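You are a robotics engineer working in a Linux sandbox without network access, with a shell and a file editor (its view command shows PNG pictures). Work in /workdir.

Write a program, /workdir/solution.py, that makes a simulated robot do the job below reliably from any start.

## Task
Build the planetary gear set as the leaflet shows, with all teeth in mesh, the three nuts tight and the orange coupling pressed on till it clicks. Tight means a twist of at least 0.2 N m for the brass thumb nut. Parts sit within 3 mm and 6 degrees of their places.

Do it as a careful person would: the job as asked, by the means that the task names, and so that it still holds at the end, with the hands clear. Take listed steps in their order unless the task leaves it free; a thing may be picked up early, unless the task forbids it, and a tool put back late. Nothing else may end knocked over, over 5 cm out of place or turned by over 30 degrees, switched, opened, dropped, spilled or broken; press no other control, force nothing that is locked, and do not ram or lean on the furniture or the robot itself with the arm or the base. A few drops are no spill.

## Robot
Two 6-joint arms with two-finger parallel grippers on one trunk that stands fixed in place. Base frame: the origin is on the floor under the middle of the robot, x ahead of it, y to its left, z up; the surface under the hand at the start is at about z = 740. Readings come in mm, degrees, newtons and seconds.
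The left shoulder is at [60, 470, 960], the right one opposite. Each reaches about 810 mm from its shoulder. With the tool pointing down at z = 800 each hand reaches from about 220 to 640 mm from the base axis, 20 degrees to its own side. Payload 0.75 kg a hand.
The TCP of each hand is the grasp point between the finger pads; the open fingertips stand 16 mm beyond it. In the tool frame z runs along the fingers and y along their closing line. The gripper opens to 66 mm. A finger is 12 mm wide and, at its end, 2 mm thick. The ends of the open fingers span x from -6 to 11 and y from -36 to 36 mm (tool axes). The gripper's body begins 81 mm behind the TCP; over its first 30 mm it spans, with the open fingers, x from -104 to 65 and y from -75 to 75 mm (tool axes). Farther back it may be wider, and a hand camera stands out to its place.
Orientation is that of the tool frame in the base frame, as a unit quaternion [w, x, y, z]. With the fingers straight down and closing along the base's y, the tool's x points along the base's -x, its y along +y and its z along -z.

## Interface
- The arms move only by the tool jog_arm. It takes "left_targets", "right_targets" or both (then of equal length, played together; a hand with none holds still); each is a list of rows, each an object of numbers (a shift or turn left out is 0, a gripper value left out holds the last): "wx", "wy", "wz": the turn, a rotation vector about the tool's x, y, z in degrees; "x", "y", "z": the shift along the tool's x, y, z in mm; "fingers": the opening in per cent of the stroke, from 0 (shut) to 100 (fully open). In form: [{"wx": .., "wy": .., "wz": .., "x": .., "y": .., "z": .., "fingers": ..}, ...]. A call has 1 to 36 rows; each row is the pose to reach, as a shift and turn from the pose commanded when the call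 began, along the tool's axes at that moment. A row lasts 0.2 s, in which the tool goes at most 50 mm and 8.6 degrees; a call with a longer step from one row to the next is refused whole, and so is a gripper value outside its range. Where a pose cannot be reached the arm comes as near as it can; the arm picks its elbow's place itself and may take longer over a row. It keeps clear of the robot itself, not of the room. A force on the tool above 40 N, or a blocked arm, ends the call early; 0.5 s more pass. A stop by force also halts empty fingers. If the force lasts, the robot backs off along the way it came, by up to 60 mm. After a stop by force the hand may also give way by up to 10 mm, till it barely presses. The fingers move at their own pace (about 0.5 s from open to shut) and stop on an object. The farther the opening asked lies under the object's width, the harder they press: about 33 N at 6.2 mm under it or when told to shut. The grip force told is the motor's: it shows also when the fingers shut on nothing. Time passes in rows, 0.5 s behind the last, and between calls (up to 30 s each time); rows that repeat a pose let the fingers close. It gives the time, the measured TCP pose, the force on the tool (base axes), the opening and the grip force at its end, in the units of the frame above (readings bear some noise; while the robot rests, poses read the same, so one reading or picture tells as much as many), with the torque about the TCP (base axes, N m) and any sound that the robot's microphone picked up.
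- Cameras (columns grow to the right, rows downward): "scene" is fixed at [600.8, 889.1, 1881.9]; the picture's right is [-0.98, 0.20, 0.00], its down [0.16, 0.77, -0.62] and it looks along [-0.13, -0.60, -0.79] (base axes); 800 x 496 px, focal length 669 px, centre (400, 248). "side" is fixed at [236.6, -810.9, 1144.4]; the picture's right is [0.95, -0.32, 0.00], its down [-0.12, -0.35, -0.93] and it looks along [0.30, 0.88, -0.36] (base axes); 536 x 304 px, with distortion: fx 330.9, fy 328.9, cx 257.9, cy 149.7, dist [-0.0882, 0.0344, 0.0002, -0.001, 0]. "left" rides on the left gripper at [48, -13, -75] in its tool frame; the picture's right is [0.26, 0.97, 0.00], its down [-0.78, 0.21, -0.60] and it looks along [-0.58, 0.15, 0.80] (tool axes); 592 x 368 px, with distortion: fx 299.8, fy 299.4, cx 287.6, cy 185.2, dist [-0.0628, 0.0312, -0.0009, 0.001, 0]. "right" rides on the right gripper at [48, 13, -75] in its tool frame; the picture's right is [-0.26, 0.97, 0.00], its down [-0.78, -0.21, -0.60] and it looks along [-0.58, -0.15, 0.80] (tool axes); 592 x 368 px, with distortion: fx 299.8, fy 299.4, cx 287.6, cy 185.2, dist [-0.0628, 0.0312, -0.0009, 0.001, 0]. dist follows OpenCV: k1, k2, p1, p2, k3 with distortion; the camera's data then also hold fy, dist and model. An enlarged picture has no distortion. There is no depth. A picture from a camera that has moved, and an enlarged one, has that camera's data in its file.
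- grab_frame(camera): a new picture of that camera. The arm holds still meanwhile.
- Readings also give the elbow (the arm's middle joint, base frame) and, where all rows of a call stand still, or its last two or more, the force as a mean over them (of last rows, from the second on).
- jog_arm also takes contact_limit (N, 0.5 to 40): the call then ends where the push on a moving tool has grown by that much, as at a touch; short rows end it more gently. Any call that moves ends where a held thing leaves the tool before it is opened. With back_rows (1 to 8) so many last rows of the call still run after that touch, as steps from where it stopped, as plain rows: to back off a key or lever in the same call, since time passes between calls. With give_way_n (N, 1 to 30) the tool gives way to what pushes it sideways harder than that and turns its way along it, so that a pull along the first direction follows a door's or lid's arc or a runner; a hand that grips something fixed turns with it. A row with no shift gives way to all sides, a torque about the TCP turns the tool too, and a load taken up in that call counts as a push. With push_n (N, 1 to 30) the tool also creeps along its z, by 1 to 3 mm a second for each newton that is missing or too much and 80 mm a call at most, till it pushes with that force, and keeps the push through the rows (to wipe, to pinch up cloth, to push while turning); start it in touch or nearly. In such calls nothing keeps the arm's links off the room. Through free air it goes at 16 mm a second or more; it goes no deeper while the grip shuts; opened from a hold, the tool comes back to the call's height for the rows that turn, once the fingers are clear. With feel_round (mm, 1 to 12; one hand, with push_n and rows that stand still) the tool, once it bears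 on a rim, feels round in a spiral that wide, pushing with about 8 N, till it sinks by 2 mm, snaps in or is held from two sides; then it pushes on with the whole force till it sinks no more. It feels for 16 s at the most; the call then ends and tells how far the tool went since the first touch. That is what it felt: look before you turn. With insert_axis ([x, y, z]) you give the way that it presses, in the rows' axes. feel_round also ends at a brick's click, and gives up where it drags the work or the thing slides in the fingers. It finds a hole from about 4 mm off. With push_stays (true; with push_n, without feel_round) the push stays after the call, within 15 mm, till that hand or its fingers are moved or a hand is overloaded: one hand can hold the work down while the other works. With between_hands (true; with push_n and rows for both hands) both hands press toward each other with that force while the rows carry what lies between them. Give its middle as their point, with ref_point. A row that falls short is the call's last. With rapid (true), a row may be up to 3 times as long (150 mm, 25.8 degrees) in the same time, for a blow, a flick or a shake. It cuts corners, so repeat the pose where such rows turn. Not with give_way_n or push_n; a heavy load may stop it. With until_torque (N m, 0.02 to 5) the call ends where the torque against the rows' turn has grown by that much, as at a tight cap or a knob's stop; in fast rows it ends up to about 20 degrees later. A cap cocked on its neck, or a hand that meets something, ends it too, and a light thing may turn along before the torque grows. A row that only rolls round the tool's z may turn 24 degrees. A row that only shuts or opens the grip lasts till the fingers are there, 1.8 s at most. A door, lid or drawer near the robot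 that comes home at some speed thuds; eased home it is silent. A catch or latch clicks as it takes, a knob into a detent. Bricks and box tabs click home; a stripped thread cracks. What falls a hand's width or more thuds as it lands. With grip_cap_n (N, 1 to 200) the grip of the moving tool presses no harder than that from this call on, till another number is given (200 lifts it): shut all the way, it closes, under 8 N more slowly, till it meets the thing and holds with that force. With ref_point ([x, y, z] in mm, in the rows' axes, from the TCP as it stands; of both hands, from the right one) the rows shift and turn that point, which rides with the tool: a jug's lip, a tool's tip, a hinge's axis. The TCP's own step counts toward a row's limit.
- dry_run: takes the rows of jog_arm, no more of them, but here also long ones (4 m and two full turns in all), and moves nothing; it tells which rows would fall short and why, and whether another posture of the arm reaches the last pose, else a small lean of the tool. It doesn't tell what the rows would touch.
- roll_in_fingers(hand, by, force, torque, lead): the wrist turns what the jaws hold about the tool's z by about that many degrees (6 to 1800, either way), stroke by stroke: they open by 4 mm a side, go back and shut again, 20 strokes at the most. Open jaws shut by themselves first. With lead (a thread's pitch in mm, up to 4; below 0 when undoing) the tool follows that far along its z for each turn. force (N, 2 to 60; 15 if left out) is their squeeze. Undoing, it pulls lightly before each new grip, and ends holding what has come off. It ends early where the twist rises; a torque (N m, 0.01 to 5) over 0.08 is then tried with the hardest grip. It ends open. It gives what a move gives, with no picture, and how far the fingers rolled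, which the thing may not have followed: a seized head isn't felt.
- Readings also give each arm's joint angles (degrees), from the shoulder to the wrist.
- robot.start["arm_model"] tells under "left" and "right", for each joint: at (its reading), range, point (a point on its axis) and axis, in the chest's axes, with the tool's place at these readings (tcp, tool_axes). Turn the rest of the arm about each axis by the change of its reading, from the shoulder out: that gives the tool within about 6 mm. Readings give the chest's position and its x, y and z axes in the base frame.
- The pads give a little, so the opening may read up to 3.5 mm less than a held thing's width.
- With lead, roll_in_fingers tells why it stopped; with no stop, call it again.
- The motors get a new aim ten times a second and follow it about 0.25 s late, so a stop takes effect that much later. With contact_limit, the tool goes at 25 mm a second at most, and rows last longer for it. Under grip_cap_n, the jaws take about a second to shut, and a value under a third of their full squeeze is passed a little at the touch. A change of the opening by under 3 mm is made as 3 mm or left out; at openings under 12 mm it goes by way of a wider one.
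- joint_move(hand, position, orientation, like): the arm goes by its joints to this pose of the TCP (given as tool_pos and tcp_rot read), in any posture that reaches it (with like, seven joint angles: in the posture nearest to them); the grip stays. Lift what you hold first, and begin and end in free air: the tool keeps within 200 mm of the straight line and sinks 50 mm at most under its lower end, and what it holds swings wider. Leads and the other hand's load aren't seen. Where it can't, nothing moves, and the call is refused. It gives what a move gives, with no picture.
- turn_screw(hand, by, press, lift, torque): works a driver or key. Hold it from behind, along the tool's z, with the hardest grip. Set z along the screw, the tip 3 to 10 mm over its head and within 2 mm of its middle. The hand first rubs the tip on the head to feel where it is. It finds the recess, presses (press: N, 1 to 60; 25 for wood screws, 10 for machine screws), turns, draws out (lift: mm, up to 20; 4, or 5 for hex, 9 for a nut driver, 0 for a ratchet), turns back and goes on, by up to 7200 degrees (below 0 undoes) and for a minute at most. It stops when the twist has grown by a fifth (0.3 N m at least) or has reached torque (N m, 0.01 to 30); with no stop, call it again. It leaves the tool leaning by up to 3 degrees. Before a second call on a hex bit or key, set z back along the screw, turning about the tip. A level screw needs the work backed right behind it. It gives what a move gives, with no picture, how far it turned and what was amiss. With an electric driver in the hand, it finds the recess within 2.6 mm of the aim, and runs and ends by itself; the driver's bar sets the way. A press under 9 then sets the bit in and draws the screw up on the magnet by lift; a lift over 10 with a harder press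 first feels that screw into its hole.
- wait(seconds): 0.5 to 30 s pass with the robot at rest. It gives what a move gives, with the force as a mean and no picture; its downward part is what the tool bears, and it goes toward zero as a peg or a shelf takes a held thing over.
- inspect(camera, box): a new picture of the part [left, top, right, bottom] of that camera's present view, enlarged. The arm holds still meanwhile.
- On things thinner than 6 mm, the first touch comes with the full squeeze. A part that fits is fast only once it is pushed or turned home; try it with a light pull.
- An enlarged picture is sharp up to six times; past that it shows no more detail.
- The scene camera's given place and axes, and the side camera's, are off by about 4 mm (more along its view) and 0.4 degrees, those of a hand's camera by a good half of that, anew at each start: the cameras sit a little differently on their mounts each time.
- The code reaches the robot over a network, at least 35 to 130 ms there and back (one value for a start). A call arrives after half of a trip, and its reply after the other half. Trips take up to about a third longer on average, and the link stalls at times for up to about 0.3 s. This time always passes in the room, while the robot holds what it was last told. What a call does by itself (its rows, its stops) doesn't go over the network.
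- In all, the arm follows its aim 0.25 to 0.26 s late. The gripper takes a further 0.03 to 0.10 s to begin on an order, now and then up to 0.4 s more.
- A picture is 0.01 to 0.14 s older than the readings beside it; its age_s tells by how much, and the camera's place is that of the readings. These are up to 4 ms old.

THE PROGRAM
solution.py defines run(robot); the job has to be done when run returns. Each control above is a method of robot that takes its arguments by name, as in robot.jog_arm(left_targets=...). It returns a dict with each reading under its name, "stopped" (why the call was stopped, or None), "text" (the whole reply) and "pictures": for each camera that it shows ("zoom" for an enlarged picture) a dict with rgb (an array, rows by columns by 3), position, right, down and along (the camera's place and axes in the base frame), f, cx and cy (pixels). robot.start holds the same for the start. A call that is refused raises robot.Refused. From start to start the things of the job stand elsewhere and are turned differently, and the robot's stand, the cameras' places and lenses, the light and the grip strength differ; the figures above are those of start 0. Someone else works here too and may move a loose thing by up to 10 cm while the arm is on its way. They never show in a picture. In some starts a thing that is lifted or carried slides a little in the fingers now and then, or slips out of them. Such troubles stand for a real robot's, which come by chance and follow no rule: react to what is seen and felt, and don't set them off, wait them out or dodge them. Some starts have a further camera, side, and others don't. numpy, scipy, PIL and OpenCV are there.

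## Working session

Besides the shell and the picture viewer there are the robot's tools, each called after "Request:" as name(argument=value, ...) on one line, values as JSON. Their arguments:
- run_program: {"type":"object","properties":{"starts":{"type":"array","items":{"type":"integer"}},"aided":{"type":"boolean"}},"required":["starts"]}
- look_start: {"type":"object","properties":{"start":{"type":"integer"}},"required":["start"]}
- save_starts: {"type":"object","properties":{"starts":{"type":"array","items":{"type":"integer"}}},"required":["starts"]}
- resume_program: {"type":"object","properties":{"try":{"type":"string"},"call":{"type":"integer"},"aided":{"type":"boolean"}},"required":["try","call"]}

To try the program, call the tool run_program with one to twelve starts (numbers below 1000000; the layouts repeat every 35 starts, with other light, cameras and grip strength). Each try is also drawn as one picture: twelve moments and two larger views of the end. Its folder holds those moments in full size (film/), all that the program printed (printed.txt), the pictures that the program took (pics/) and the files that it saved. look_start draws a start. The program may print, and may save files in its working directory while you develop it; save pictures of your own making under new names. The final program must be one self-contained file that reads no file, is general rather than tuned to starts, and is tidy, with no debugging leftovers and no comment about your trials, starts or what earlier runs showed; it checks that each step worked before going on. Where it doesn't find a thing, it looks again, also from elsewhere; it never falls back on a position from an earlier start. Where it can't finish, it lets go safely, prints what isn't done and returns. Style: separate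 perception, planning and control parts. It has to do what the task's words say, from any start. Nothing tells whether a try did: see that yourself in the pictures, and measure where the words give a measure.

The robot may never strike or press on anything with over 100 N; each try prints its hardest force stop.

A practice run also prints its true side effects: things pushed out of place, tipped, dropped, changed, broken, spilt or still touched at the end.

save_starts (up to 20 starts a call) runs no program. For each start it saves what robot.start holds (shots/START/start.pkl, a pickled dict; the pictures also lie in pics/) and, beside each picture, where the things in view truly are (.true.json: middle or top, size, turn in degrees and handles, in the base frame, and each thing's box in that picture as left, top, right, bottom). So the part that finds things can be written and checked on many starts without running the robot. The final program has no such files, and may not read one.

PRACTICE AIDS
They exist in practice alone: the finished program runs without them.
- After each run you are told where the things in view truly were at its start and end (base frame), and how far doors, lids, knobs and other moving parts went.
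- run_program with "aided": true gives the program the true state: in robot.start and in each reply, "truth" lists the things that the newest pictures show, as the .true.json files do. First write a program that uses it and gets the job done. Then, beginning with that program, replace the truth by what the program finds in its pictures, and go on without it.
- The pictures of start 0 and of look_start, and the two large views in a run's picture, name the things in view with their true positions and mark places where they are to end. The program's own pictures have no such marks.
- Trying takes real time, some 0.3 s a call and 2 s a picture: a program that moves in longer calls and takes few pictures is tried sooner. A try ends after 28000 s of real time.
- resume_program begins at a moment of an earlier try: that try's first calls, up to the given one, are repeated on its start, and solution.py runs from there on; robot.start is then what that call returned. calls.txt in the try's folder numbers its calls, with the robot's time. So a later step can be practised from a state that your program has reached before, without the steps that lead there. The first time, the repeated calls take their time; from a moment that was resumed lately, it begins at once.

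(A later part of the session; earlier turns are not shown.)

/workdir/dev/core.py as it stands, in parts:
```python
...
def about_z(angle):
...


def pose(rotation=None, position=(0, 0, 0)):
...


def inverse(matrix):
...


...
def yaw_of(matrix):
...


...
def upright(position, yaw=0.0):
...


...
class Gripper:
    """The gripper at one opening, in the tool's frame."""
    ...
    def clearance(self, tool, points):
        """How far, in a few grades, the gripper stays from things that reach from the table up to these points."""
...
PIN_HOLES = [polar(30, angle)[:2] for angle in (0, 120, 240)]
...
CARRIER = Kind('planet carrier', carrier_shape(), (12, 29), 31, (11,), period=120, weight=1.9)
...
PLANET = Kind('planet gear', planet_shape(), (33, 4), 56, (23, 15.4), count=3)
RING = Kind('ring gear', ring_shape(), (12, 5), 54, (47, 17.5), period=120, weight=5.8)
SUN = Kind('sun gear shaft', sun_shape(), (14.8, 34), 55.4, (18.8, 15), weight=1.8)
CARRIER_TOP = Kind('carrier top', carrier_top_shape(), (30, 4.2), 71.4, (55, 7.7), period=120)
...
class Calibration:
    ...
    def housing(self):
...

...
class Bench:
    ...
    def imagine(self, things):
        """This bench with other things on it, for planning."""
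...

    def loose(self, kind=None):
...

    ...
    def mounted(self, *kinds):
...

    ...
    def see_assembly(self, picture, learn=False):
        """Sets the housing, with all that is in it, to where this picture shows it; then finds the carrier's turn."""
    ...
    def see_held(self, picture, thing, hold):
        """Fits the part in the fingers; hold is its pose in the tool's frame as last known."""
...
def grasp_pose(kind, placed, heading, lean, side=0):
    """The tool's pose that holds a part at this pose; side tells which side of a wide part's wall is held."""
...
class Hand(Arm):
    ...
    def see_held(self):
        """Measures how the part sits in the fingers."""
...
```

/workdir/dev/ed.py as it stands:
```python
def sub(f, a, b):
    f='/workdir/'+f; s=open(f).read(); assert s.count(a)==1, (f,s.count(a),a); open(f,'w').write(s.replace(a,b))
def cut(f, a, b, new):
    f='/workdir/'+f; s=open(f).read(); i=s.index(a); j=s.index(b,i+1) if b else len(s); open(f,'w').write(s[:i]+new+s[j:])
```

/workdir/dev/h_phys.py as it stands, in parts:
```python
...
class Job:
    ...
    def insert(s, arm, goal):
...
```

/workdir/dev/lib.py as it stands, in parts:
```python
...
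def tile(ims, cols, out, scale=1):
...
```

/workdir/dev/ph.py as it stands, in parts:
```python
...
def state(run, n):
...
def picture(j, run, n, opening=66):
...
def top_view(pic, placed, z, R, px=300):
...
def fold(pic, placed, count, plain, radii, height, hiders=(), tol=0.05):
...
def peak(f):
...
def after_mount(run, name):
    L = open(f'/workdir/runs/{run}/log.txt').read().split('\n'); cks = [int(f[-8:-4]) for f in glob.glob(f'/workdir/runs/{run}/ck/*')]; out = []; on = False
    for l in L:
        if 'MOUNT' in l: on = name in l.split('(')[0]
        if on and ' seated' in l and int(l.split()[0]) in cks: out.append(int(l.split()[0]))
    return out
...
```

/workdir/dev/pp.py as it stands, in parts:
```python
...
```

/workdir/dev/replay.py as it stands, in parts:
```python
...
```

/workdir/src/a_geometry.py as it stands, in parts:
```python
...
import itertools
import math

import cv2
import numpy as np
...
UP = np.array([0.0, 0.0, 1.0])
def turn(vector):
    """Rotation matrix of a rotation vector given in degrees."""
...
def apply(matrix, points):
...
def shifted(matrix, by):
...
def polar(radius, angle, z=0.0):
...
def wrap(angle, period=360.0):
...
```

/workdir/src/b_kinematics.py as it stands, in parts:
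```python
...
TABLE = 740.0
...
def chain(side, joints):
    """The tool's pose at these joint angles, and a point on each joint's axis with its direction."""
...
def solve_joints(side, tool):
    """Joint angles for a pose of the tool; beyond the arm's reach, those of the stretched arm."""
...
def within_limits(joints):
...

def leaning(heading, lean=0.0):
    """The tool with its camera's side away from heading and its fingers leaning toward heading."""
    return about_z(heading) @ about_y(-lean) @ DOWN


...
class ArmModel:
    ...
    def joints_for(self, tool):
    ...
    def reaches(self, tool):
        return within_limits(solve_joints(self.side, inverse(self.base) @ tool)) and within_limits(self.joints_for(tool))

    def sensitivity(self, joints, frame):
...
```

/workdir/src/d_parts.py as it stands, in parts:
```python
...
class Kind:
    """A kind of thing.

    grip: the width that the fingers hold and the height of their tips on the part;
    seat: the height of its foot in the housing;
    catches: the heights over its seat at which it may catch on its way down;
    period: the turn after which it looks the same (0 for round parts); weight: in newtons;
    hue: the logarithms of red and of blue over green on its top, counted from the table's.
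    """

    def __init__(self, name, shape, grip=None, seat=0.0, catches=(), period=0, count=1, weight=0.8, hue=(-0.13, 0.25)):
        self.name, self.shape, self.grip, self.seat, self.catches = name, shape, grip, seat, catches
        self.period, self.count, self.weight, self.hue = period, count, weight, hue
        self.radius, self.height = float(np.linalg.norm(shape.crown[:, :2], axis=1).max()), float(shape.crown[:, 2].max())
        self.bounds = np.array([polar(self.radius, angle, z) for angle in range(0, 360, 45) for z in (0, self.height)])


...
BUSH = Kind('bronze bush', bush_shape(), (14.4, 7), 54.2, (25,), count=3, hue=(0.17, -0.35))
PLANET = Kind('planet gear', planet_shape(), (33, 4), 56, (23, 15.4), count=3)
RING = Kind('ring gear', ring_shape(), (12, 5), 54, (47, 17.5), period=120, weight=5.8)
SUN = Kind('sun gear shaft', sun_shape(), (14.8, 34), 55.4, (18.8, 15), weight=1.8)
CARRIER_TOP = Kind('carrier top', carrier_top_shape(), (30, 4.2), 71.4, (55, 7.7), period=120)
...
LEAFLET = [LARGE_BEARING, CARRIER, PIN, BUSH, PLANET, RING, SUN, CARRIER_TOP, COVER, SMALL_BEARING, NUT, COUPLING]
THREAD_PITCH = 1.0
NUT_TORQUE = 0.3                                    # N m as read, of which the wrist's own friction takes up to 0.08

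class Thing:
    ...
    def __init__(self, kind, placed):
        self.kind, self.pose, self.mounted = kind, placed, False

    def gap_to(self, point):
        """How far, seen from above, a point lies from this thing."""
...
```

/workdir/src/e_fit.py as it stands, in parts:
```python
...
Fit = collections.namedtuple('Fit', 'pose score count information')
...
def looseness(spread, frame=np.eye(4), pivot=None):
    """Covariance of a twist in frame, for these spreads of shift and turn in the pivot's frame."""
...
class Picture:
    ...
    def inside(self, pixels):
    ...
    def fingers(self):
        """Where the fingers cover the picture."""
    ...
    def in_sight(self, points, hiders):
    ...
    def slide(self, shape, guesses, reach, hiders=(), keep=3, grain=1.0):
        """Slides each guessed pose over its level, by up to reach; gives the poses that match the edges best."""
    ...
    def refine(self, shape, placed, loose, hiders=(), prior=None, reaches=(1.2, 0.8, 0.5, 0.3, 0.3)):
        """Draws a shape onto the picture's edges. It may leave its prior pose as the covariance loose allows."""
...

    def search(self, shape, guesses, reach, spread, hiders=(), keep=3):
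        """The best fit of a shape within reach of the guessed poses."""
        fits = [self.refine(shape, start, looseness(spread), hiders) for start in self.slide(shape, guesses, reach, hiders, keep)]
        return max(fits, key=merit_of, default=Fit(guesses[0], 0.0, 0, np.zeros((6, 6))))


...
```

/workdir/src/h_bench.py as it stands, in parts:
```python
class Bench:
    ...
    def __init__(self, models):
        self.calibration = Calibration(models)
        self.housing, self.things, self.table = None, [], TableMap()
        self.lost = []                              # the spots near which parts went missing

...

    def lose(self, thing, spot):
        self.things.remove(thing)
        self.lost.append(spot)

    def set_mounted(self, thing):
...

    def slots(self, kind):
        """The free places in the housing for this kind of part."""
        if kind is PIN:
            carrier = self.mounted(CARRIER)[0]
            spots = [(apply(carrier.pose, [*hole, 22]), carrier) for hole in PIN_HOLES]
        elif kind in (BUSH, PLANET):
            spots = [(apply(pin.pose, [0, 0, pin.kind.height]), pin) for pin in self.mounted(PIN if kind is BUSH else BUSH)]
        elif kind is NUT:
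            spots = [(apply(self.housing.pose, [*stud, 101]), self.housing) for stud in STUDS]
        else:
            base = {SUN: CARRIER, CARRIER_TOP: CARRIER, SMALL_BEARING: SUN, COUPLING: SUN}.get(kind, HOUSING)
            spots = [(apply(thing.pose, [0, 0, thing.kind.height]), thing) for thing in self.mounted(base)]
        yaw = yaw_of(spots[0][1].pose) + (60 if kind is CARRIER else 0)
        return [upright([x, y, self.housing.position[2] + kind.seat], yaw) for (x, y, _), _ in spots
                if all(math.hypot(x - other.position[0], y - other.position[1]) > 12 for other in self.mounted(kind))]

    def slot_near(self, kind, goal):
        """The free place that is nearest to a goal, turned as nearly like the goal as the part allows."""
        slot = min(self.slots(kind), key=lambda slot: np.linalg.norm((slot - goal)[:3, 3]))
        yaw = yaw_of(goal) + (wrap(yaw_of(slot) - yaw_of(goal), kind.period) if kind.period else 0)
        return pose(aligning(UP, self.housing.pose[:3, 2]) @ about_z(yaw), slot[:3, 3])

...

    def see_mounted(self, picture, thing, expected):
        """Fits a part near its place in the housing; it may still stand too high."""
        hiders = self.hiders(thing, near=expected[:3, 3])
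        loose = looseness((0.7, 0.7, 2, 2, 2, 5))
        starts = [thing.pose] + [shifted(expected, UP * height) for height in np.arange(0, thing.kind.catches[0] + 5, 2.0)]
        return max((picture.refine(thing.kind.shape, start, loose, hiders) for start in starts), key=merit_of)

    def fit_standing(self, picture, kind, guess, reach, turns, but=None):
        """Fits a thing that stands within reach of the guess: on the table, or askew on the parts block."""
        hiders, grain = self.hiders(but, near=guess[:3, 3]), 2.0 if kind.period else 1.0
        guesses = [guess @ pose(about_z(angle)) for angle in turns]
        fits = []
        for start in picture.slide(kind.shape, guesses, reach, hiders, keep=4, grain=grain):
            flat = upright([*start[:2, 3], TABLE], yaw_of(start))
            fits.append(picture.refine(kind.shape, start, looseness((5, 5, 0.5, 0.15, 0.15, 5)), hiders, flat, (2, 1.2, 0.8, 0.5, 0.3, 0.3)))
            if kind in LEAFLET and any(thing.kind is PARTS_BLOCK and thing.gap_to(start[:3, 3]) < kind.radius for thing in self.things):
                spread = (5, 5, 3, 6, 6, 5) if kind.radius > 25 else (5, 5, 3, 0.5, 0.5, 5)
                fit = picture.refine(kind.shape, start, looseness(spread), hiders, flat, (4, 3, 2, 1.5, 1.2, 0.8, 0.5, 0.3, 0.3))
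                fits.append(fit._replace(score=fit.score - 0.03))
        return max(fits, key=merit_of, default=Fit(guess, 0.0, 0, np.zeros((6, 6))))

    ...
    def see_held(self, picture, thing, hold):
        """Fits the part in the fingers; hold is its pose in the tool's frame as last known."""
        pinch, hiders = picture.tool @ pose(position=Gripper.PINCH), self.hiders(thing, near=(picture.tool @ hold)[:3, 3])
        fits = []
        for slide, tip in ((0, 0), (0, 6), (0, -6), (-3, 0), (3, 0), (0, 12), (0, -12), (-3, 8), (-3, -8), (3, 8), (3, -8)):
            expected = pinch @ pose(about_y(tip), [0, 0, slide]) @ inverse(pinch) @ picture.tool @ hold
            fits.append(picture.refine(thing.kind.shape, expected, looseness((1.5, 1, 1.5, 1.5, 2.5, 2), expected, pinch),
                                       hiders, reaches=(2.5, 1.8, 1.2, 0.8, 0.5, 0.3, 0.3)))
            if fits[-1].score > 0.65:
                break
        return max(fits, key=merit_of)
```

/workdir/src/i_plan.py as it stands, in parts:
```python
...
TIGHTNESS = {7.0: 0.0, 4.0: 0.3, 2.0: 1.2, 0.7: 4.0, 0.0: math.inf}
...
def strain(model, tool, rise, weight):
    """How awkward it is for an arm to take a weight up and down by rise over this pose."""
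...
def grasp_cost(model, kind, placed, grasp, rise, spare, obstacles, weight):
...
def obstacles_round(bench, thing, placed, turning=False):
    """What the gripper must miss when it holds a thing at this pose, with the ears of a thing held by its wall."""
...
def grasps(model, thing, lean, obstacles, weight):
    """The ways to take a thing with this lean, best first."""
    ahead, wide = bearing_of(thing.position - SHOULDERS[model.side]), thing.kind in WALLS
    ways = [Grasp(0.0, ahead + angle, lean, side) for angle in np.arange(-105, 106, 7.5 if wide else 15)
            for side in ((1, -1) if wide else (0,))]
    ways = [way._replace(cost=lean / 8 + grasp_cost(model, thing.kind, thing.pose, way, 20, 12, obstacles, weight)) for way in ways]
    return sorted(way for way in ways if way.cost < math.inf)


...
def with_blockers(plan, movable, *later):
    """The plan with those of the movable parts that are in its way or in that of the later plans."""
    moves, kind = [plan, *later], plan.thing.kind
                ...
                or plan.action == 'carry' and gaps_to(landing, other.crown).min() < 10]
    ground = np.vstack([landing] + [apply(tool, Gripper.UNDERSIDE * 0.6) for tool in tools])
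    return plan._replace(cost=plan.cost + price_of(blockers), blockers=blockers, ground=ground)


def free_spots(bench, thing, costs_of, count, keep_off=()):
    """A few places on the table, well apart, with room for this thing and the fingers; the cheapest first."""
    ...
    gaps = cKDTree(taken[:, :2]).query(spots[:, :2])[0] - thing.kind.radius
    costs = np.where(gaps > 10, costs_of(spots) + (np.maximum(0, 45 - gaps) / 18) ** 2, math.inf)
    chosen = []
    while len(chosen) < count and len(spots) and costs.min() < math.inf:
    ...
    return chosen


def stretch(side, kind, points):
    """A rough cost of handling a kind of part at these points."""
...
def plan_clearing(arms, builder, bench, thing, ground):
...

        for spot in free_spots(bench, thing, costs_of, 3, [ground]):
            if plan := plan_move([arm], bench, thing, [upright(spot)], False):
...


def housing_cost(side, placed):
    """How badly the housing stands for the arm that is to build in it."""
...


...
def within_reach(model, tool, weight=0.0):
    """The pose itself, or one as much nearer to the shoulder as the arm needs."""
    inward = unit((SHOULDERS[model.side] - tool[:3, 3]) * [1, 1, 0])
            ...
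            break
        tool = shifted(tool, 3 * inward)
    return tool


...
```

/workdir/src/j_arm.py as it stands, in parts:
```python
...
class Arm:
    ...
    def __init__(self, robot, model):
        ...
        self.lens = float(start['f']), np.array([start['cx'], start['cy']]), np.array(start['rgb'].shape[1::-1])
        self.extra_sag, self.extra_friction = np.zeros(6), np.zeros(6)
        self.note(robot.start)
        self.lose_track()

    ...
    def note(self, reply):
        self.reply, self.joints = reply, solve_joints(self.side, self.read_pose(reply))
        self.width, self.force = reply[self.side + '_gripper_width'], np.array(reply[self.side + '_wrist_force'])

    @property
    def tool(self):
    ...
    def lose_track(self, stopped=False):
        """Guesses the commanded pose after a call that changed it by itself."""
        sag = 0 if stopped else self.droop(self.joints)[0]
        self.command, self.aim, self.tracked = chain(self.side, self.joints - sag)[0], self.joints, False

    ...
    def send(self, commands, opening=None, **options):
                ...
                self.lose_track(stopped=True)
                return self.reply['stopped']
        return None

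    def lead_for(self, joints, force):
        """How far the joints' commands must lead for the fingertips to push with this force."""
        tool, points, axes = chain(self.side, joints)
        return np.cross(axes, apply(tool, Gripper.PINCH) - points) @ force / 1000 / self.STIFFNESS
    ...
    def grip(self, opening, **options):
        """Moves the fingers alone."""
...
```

View /workdir/v/t.png

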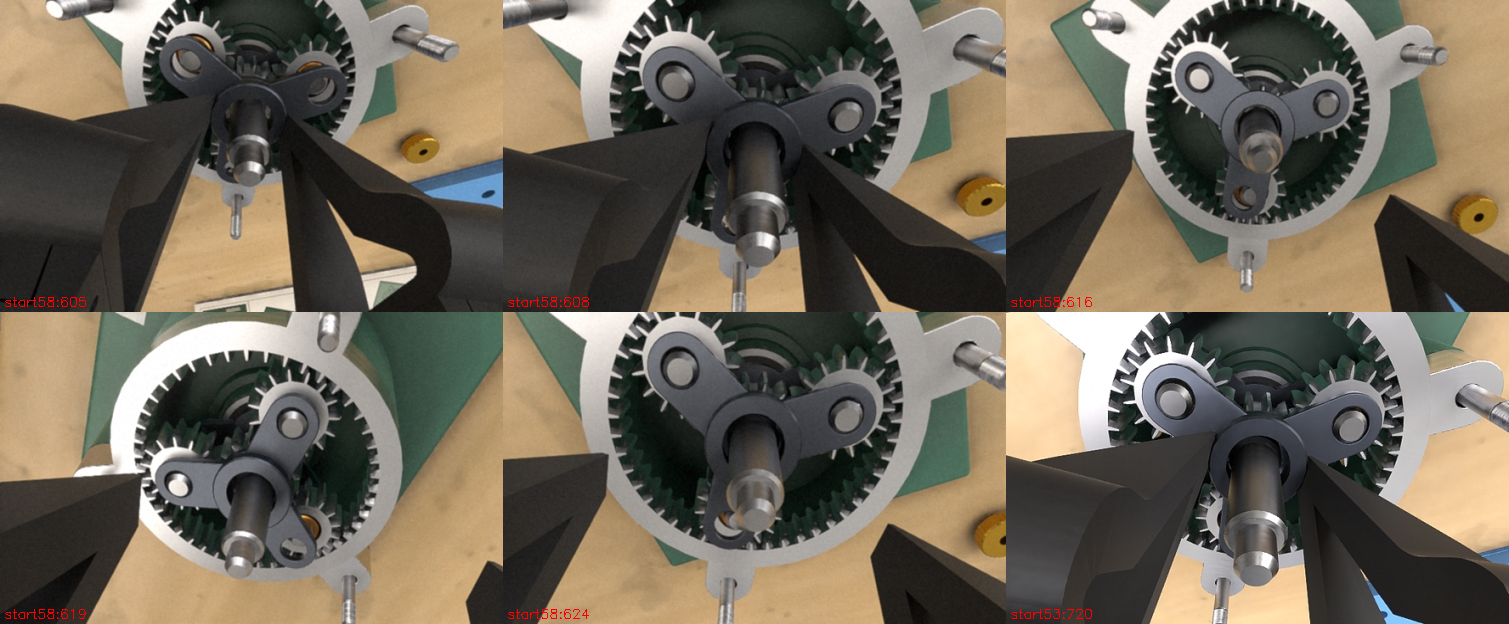

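```bash
cd /workdir/dev; cat > ph3.py <<'E'
from ph import *
ims=[]
for run, ck, calls in (('040_start58', 587, (587, 619, 622, 653)), ('040_start53', 696, (696, 710,))):
    cks = sorted(int(f[-8:-4]) for f in glob.glob(f'/workdir/runs/{run}/ck/*'))
    for n in calls:
        if n in (587, 696): 
            n = after_mount(run, 'sun gear')[-1]
        j = state(run, ck); pic = picture(j, run, n); j.bench.see_assembly(pic)
        C = j.bench.mounted(CARRIER)[0].pose; H = j.bench.housing.pose
        F = H @ upright([0, 0, 0], yaw_of(inverse(H) @ C))
        im = top_view(pic, F, 79.5, 45, 460)
        for h in PIN_HOLES: cv2.circle(im, tuple((np.array([229.5, 229.5]) + h * [1, -1] * 460 / 90).round().astype(int)), int(3.55 * 460 / 90), (255, 0, 255), 1)
        cv2.putText(im, f'{run[-2:]} {n}', (4, 14), 0, 0.5, (0, 0, 255), 1); ims.append(im)
tile(ims, 3, '/workdir/v/t.png')
E
OMP_NUM_THREADS=1 python ph3.py
```

```text
(no output)
```

View /workdir/v/t.png

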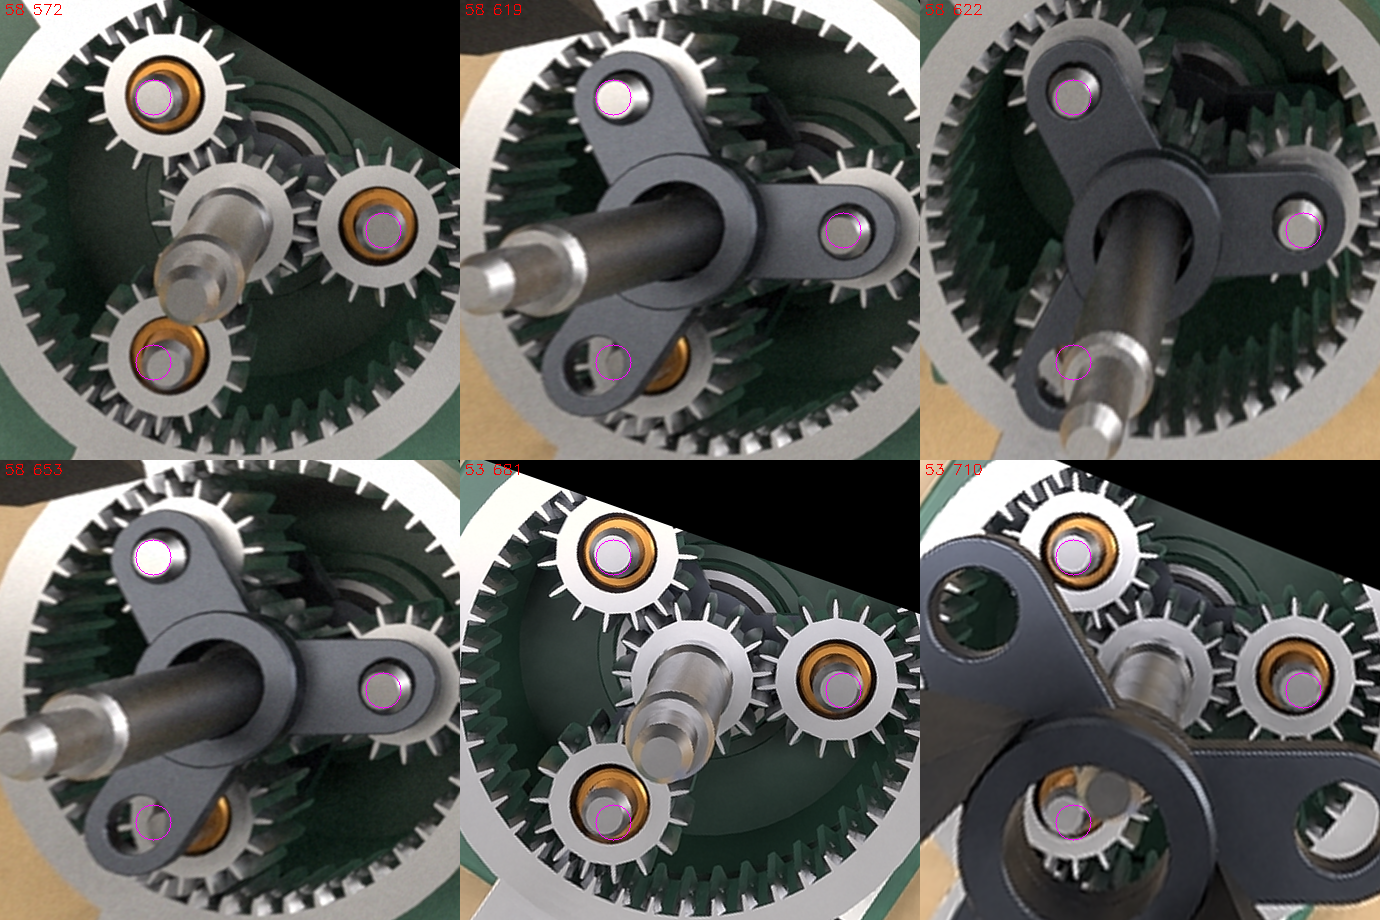

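```bash
cd /workdir; grep -E "STOP|DRAG|pulled" runs/040_start53/log.txt | cut -c1-130 | awk '{k=$3$4; if(k!=p||k!~/STOP/) print; else n++; p=k} END{print n}' | head -14; grep -c STOP runs/040_start*/log.txt | tr '\n' ' '
cd dev; cat > ph4.py <<'E'
from ph import *
ims=[]
for s in range(47, 59):
    run = f'040_start{s}'; L = open(f'/workdir/runs/{run}/log.txt').read().split('\n'); out=[]
    for i,l in enumerate(L):
        m = re.match(r'\s*(\d+).*MOUNT (\w+) (planet gear|sun gear shaft) .* lean (\d+)', l)
        if not m: continue
        kind = KINDS[m.group(3)]; hs = [int(x.split()[0]) for x in L[i:i+7] if ' held' in x]
        if len(hs) < 2 or not os.path.exists(f'/workdir/runs/{run}/ck/{int(m.group(1)):04d}.pkl'): continue
        j = state(run, int(m.group(1))); j.builder = j.hands[m.group(2) == 'right']
        hold = inverse(grasp_pose(kind, np.eye(4), 0, int(m.group(4)))); t = j.bench.loose(kind)[0]; res = []
        for n in hs[:2]:
            pic = picture(j, run, n, 32.3 if kind is PLANET else 13.4); b = j.bench.imagine([t]); fit = b.see_held(pic, t, hold)
            f, seen = fold(pic, fit.pose, 15, 11, (13.4, 14.4, 15.4), 15.15, [(kind.shape, fit.pose)] if kind is SUN else []); ph, clear = peak(f)
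            res.append('%.1f c%.2f s%.1f' % (ph * 24 + yaw_of(inverse(hold) @ inverse(pic.tool) @ fit.pose), clear, seen))
        out.append(kind.name[0] + ' ' + '/'.join(res))
        if kind is SUN: ims.append(top_view(pic, fit.pose @ pose(about_z(ph * 24)), 15.1, 20, 200))
    print(s, ' | '.join(out[:1] + out[3:]))
tile(ims[:14], 7, '/workdir/v/t.png')
E
OMP_NUM_THREADS=1 python ph4.py
```

```text
 160  254.6 DRAG left gear housing (605 70) cost 11.5 head 24 lean 24 -> (465 198) side 1
 167  268.1 !! STOP stopped in row 3 (left hand): the force on the tool passed its limit at 40 N (the readings are from after the 
 207  316.3  pulled [-140.6  127.8    0. ] (483 188)
 211  324.3 DRAG left gear housing (498 170) cost 4.2 head -117 lean 0 -> (457 198) side -1
 220  338.2 !! STOP stopped in row 2 (left hand): the force on the tool passed its limit at 40 N (the readings are from after the 
 229  348.0  pulled [-41.3  28.2   0. ] (459 196)
 257  388.9 DRAG left planet carrier (763 237) cost 27.4 head -18 lean 50 -> (717 290) side 0
 272  410.3  pulled [-46.6  52.3   0. ] (718 294)
 519  725.0 DRAG right ring gear (616 -161) cost 19.4 head 89 lean 0 -> (463 -208) side 1
 540  752.2  pulled [-153.   -46.9    0. ] (467 -203)
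18
runs/040_start47/log.txt:4 runs/040_start48/log.txt:2 runs/040_start49/log.txt:3 runs/040_start50/log.txt:6 runs/040_start51/log.txt:8 runs/040_start52/log.txt:2 runs/040_start53/log.txt:20 runs/040_start54/log.txt:4 runs/040_start55/log.txt:3 runs/040_start56/log.txt:0 runs/040_start57/log.txt:3 runs/040_start58/log.txt:7 47 p 20.0 c0.34 s1.0/20.0 c0.26 s1.0 | s 4.9 c0.21 s0.6/5.1 c0.22 s0.6
48 p 7.8 c0.28 s1.0/7.8 c0.32 s1.0 | s 21.3 c0.16 s0.6/21.5 c0.29 s0.6 | s 20.9 c0.18 s0.6/20.8 c0.25 s0.6
49 p 18.7 c0.32 s1.0/18.9 c0.26 s1.0
50 p 17.2 c0.28 s1.0/17.4 c0.34 s1.0
51 p 16.9 c0.41 s1.0/16.9 c0.42 s1.0
52 p 22.0 c0.36 s1.0/22.1 c0.45 s1.0
53 p 17.6 c0.38 s1.0/17.9 c0.30 s1.0 | s 10.2 c0.18 s0.6/10.0 c0.21 s0.6
54 p 11.0 c0.34 s1.0/11.2 c0.28 s1.0
55 p 17.9 c0.28 s1.0/18.0 c0.30 s1.0 | s 22.5 c0.16 s0.6/22.1 c0.18 s0.6
56 
57 p 14.9 c0.26 s1.0/15.0 c0.32 s1.0 | s 1.6 c0.20 s0.6/20.7 c0.30 s0.6 | s 16.2 c0.21 s0.6/16.1 c0.22 s0.6
58 p 11.0 c0.28 s1.0/11.1 c0.32 s1.0 | s 4.0 c0.21 s0.6/4.2 c0.22 s0.6
```

```bash
cd /workdir; cp -r src src_bak_040; python - <<'E'
import sys; sys.path.insert(0,'dev')
from ed import *
# --- trunk keep-out
sub('src/a_geometry.py','import math\n','import math\nimport re\n')
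sub('src/b_kinematics.py','''def leaning(heading''','''def trunk_gap(tool):
    """How far the gripper stays in front of the space that the robot keeps free round its own body."""
    points = apply(tool, Gripper.UNDERSIDE[:10])
    return float(np.min(points[:, 0] - np.interp(points[:, 2], (820, 980), (188, 110))))


def leaning(heading''')
sub('src/b_kinematics.py','''        return within_limits(solve_joints(self.side, inverse(self.base) @ tool)) and within_limits(self.joints_for(tool))
''','''        joints = self.joints_for(tool)
        return within_limits(joints) and within_limits(joints + self.zeros) and trunk_gap(chain(self.side, joints)[0]) > 0
''')
# --- kinds
sub('src/d_parts.py','''    period: the turn after which it looks the same (0 for round parts); weight: in newtons;
''','''    period: the turn after which its outline is the same (0 for round parts);
    teeth: their number, on a gear that must be turned to mesh; weight: in newtons;
''')
sub('src/d_parts.py','''period=0, count=1, weight=0.8, hue=(-0.13, 0.25)):''','''period=0, teeth=0, count=1, weight=0.8, hue=(-0.13, 0.25)):''')
sub('src/d_parts.py','''        self.period, self.count, self.weight, self.hue = period, count, weight, hue
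''','''        self.period, self.teeth, self.count, self.weight, self.hue = period, teeth, count, weight, hue
        self.pitch = 360 / teeth if teeth else period
''')
sub('src/d_parts.py',"56, (23, 15.4), count=3)","56, (23, 15.4), teeth=15, count=3)")
sub('src/d_parts.py',"55.4, (18.8, 15), weight=1.8)","55.4, (18.8, 15), teeth=15, weight=1.8)")
sub('src/d_parts.py','''        self.kind, self.pose, self.mounted = kind, placed, False
''','''        self.kind, self.pose, self.mounted = kind, placed, False
        self.failures = []                          # the arms and headings with which a step failed on it
''')
sub('src/d_parts.py','THREAD_PITCH = 1.0\n','''RIDGES = (11.0, 13.4, 14.4, 15.4), 15.15            # radii on a gear's hub and along its teeth's flat ridges; their height
THREAD_PITCH = 1.0
''')
# --- teeth in pictures
sub('src/e_fit.py','''    def search(self, shape, guesses, reach, spread, hiders=(), keep=3):
        """The best fit of a shape within reach of the guessed poses."""
        fits = [self.refine(shape, start, looseness(spread), hiders) for start in self.slide(shape, guesses, reach, hiders, keep)]
        return max(fits, key=merit_of, default=Fit(guesses[0], 0.0, 0, np.zeros((6, 6))))
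''','''    def turn_to_teeth(self, kind, fit, hiders):
        """Turns a gear's fit till its x axis runs along a tooth: there the tone of its hub goes on outward."""
        if not kind.teeth:
            return fit
        (radii, height), steps = RIDGES, np.arange(24)
        angles = np.arange(24 * kind.teeth) * kind.pitch / 24
        points = apply(fit.pose, [[polar(radius, angle, height) for angle in angles] for radius in radii])
        pixels = self.pixels(points)
        seen = self.in_sight(points.reshape(-1, 3), [(kind.shape, fit.pose), *hiders]).reshape(len(radii), -1)
        seen = (seen & self.inside(pixels)).all(0).reshape(-1, 24)
        tones = cv2.remap(self.tone, pixels.astype(np.float32), None, cv2.INTER_LINEAR)
        alike = np.exp(-np.square((tones[1:] - tones[0]) / 0.05).mean(2)).mean(0).reshape(-1, 24)
        alike = (alike * seen).sum(0) / np.maximum(seen.sum(0), 3)
        alike = np.exp(-np.square(wrap(steps[:, None] - steps, 24) / 1.7)) @ alike / 3
        aside = wrap(steps - alike.argmax(), 24)
        if alike.max() - alike[np.abs(aside) > 4].max() < 0.08:
            return fit
        weights = np.maximum(alike - (alike.max() + np.median(alike)) / 2, 0) * (np.abs(aside) <= 4)
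        phase = wrap(alike.argmax() + weights @ aside / weights.sum(), 24) * kind.pitch / 24
        return fit._replace(pose=fit.pose @ pose(about_z(phase)))
''')
# --- bench
sub('src/h_bench.py','''        self.lost = []                              # the spots near which parts went missing''','''        self.lost = []                              # the parts that went missing, each where it was last known''')
sub('src/h_bench.py','''    def lose(self, thing, spot):
        self.things.remove(thing)
        self.lost.append(spot)
''','''    def lose(self, thing):
        self.things.remove(thing)
        self.lost.append(thing)
''')
sub('src/h_bench.py','''        yaw = yaw_of(spots[0][1].pose) + (60 if kind is CARRIER else 0)
''','''        yaw = self.meshing_yaw(kind) if kind.teeth else yaw_of(spots[0][1].pose) + (60 if kind is CARRIER else 0)
''')
sub('src/h_bench.py','''    def slots(self, kind):''','''    def meshing_yaw(self, kind):
        """The turn at which a gear's teeth mesh as the carrier stands; the ring gear has a tooth in line with each stud."""
        housing = yaw_of(self.housing.pose)
        return housing + (4 if kind is SUN else -2) * (yaw_of(self.mounted(CARRIER)[0].pose) - housing)

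    def slots(self, kind):''')
sub('src/h_bench.py',"(wrap(yaw_of(slot) - yaw_of(goal), kind.period) if kind.period else 0)","(wrap(yaw_of(slot) - yaw_of(goal), kind.pitch) if kind.pitch else 0)")
cut('src/h_bench.py','    def see_mounted(','    def fit_standing','''    def see_mounted(self, picture, thing, expected):
        """Fits a part near its place in the housing; it may still stand too high, or ride on one side."""
        kind, hiders = thing.kind, self.hiders(thing, near=expected[:3, 3])
        starts = [thing.pose] + [shifted(expected, UP * height) for height in np.arange(0, kind.catches[0] + 5, 2.0)]
        if kind is CARRIER_TOP:
            starts += [expected @ pose(turn(polar(8.5, angle + 30)), 3.7 * UP) for angle in range(0, 360, 60)]
        fits = [picture.refine(kind.shape, start, looseness((0.7, 0.7, 2, 2, 2, 5)), hiders) for start in starts]
        return picture.turn_to_teeth(kind, max(fits, key=merit_of), hiders)

''')
sub('src/h_bench.py','''            if fits[-1].score > 0.65:
                break
        return max(fits, key=merit_of)
''','''            if fits[-1].score > 0.65:
                break
        return picture.turn_to_teeth(thing.kind, max(fits, key=merit_of), hiders)
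''')
# --- planning
sub('src/i_plan.py','''    ways = [way._replace(cost=lean / 8 + grasp_cost(model, thing.kind, thing.pose, way, 20, 12, obstacles, weight)) for way in ways]
    return sorted(way for way in ways if way.cost < math.inf)
''','''
    def cost(way):
        failed = sum(side == model.side and abs(wrap(heading - way.heading)) < 12 for side, heading in thing.failures)
        return lean / 8 + 0.7 * failed + grasp_cost(model, thing.kind, thing.pose, way, 20, 12, obstacles, weight)

    return sorted(way for way in (way._replace(cost=cost(way)) for way in ways) if way.cost < math.inf)
''')
sub('src/i_plan.py','''    ground = np.vstack([landing] + [apply(tool, Gripper.UNDERSIDE * 0.6) for tool in tools])
''','''    swept = np.vstack([apply(tool, Gripper.UNDERSIDE * share) for tool in tools for share in np.linspace(0.2, 1, 5)])
    ground = np.vstack([landing, swept[swept[:, 2] < TABLE + 25 + max([other.kind.height for other in blockers], default=0)]])
''')
sub('src/i_plan.py','''    costs = np.where(gaps > 10, costs_of(spots) + (np.maximum(0, 45 - gaps) / 18) ** 2, math.inf)
''','''    cramped = (np.maximum(0, 45 - gaps) / 18) ** 2 + (np.maximum(0, 285 - spots[:, 0]) / 22) ** 2
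    costs = np.where((gaps > 10) & (spots[:, 0] > 245), costs_of(spots) + cramped, math.inf)
''')
sub('src/i_plan.py',"for spot in free_spots(bench, thing, costs_of, 3, [ground]):","for spot in free_spots(bench, thing, costs_of, 3, [ground, [thing.position]]):")
sub('src/i_plan.py','''def housing_cost(side, placed):''','''def resting_place(model, bench, thing, hold):
    """A free place on the table for the part in an arm's fingers."""
    def costs_of(spots):
        return stretch(model.side, thing.kind, spots) + np.linalg.norm(spots - thing.position, axis=1) / 200

    def cost(placed):
        tool = placed @ inverse(hold)
        gap = Gripper(thing.kind.grip[0] + 10).clearance(tool, obstacles_round(bench, thing, placed, turning=True))
        return strain(model, tool, 25, thing.kind.weight) + TIGHTNESS[gap] + costs_of(placed[None, :3, 3])[0]

    places = [upright(spot, yaw) for spot in free_spots(bench, thing, costs_of, 8) for yaw in range(0, 360, 15)]
    return min(places, key=cost, default=None)


def housing_cost(side, placed):''')
sub('src/i_plan.py','''    """The pose itself, or one as much nearer to the shoulder as the arm needs."""''','''    """The pose itself, or one as much nearer to the shoulder or farther from the trunk as the arm needs."""''')
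sub('src/i_plan.py','''        tool = shifted(tool, 3 * inward)
    return tool
''','''        tool = shifted(tool, 3 * inward)
    return shifted(tool, [max(0.0, -trunk_gap(chain(model.side, joints)[0])), 0, 0])
''')
# --- arm
sub('src/j_arm.py','''        self.extra_sag, self.extra_friction = np.zeros(6), np.zeros(6)
''','''        self.extra_sag, self.extra_friction, self.sounds = np.zeros(6), np.zeros(6), []
''')
sub('src/j_arm.py','''np.array(reply[self.side + '_wrist_force'])
''','''np.array(reply[self.side + '_wrist_force'])
        self.sounds += re.findall(r'\\w+', str(reply.get('heard', '')))
''')
sub('src/j_arm.py','''                return self.reply['stopped']
        return None
''','''                return self.reply['stopped']
            if re.search(rf'out of reach[^(]* {len(rows)} \\(', self.reply['text']):
                self.lose_track()
                return 'out of reach'
        return None
''')
sub('src/j_arm.py',"self.command, self.aim, self.tracked = chain(self.side, self.joints - sag)[0], self.joints, False","self.command, self.tracked = chain(self.side, self.joints - sag)[0], False")
E
grep -n "\.search(\|\.aim\b" src/*.py | head; grep -n "heard" runs/0[0-3]*/log.txt 2>/dev/null | head -3
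```

```text
src/j_arm.py:69:            if re.search(rf'out of reach[^(]* {len(rows)} \(', self.reply['text']):
src/l_job.py:151:            self.search(kind)
```

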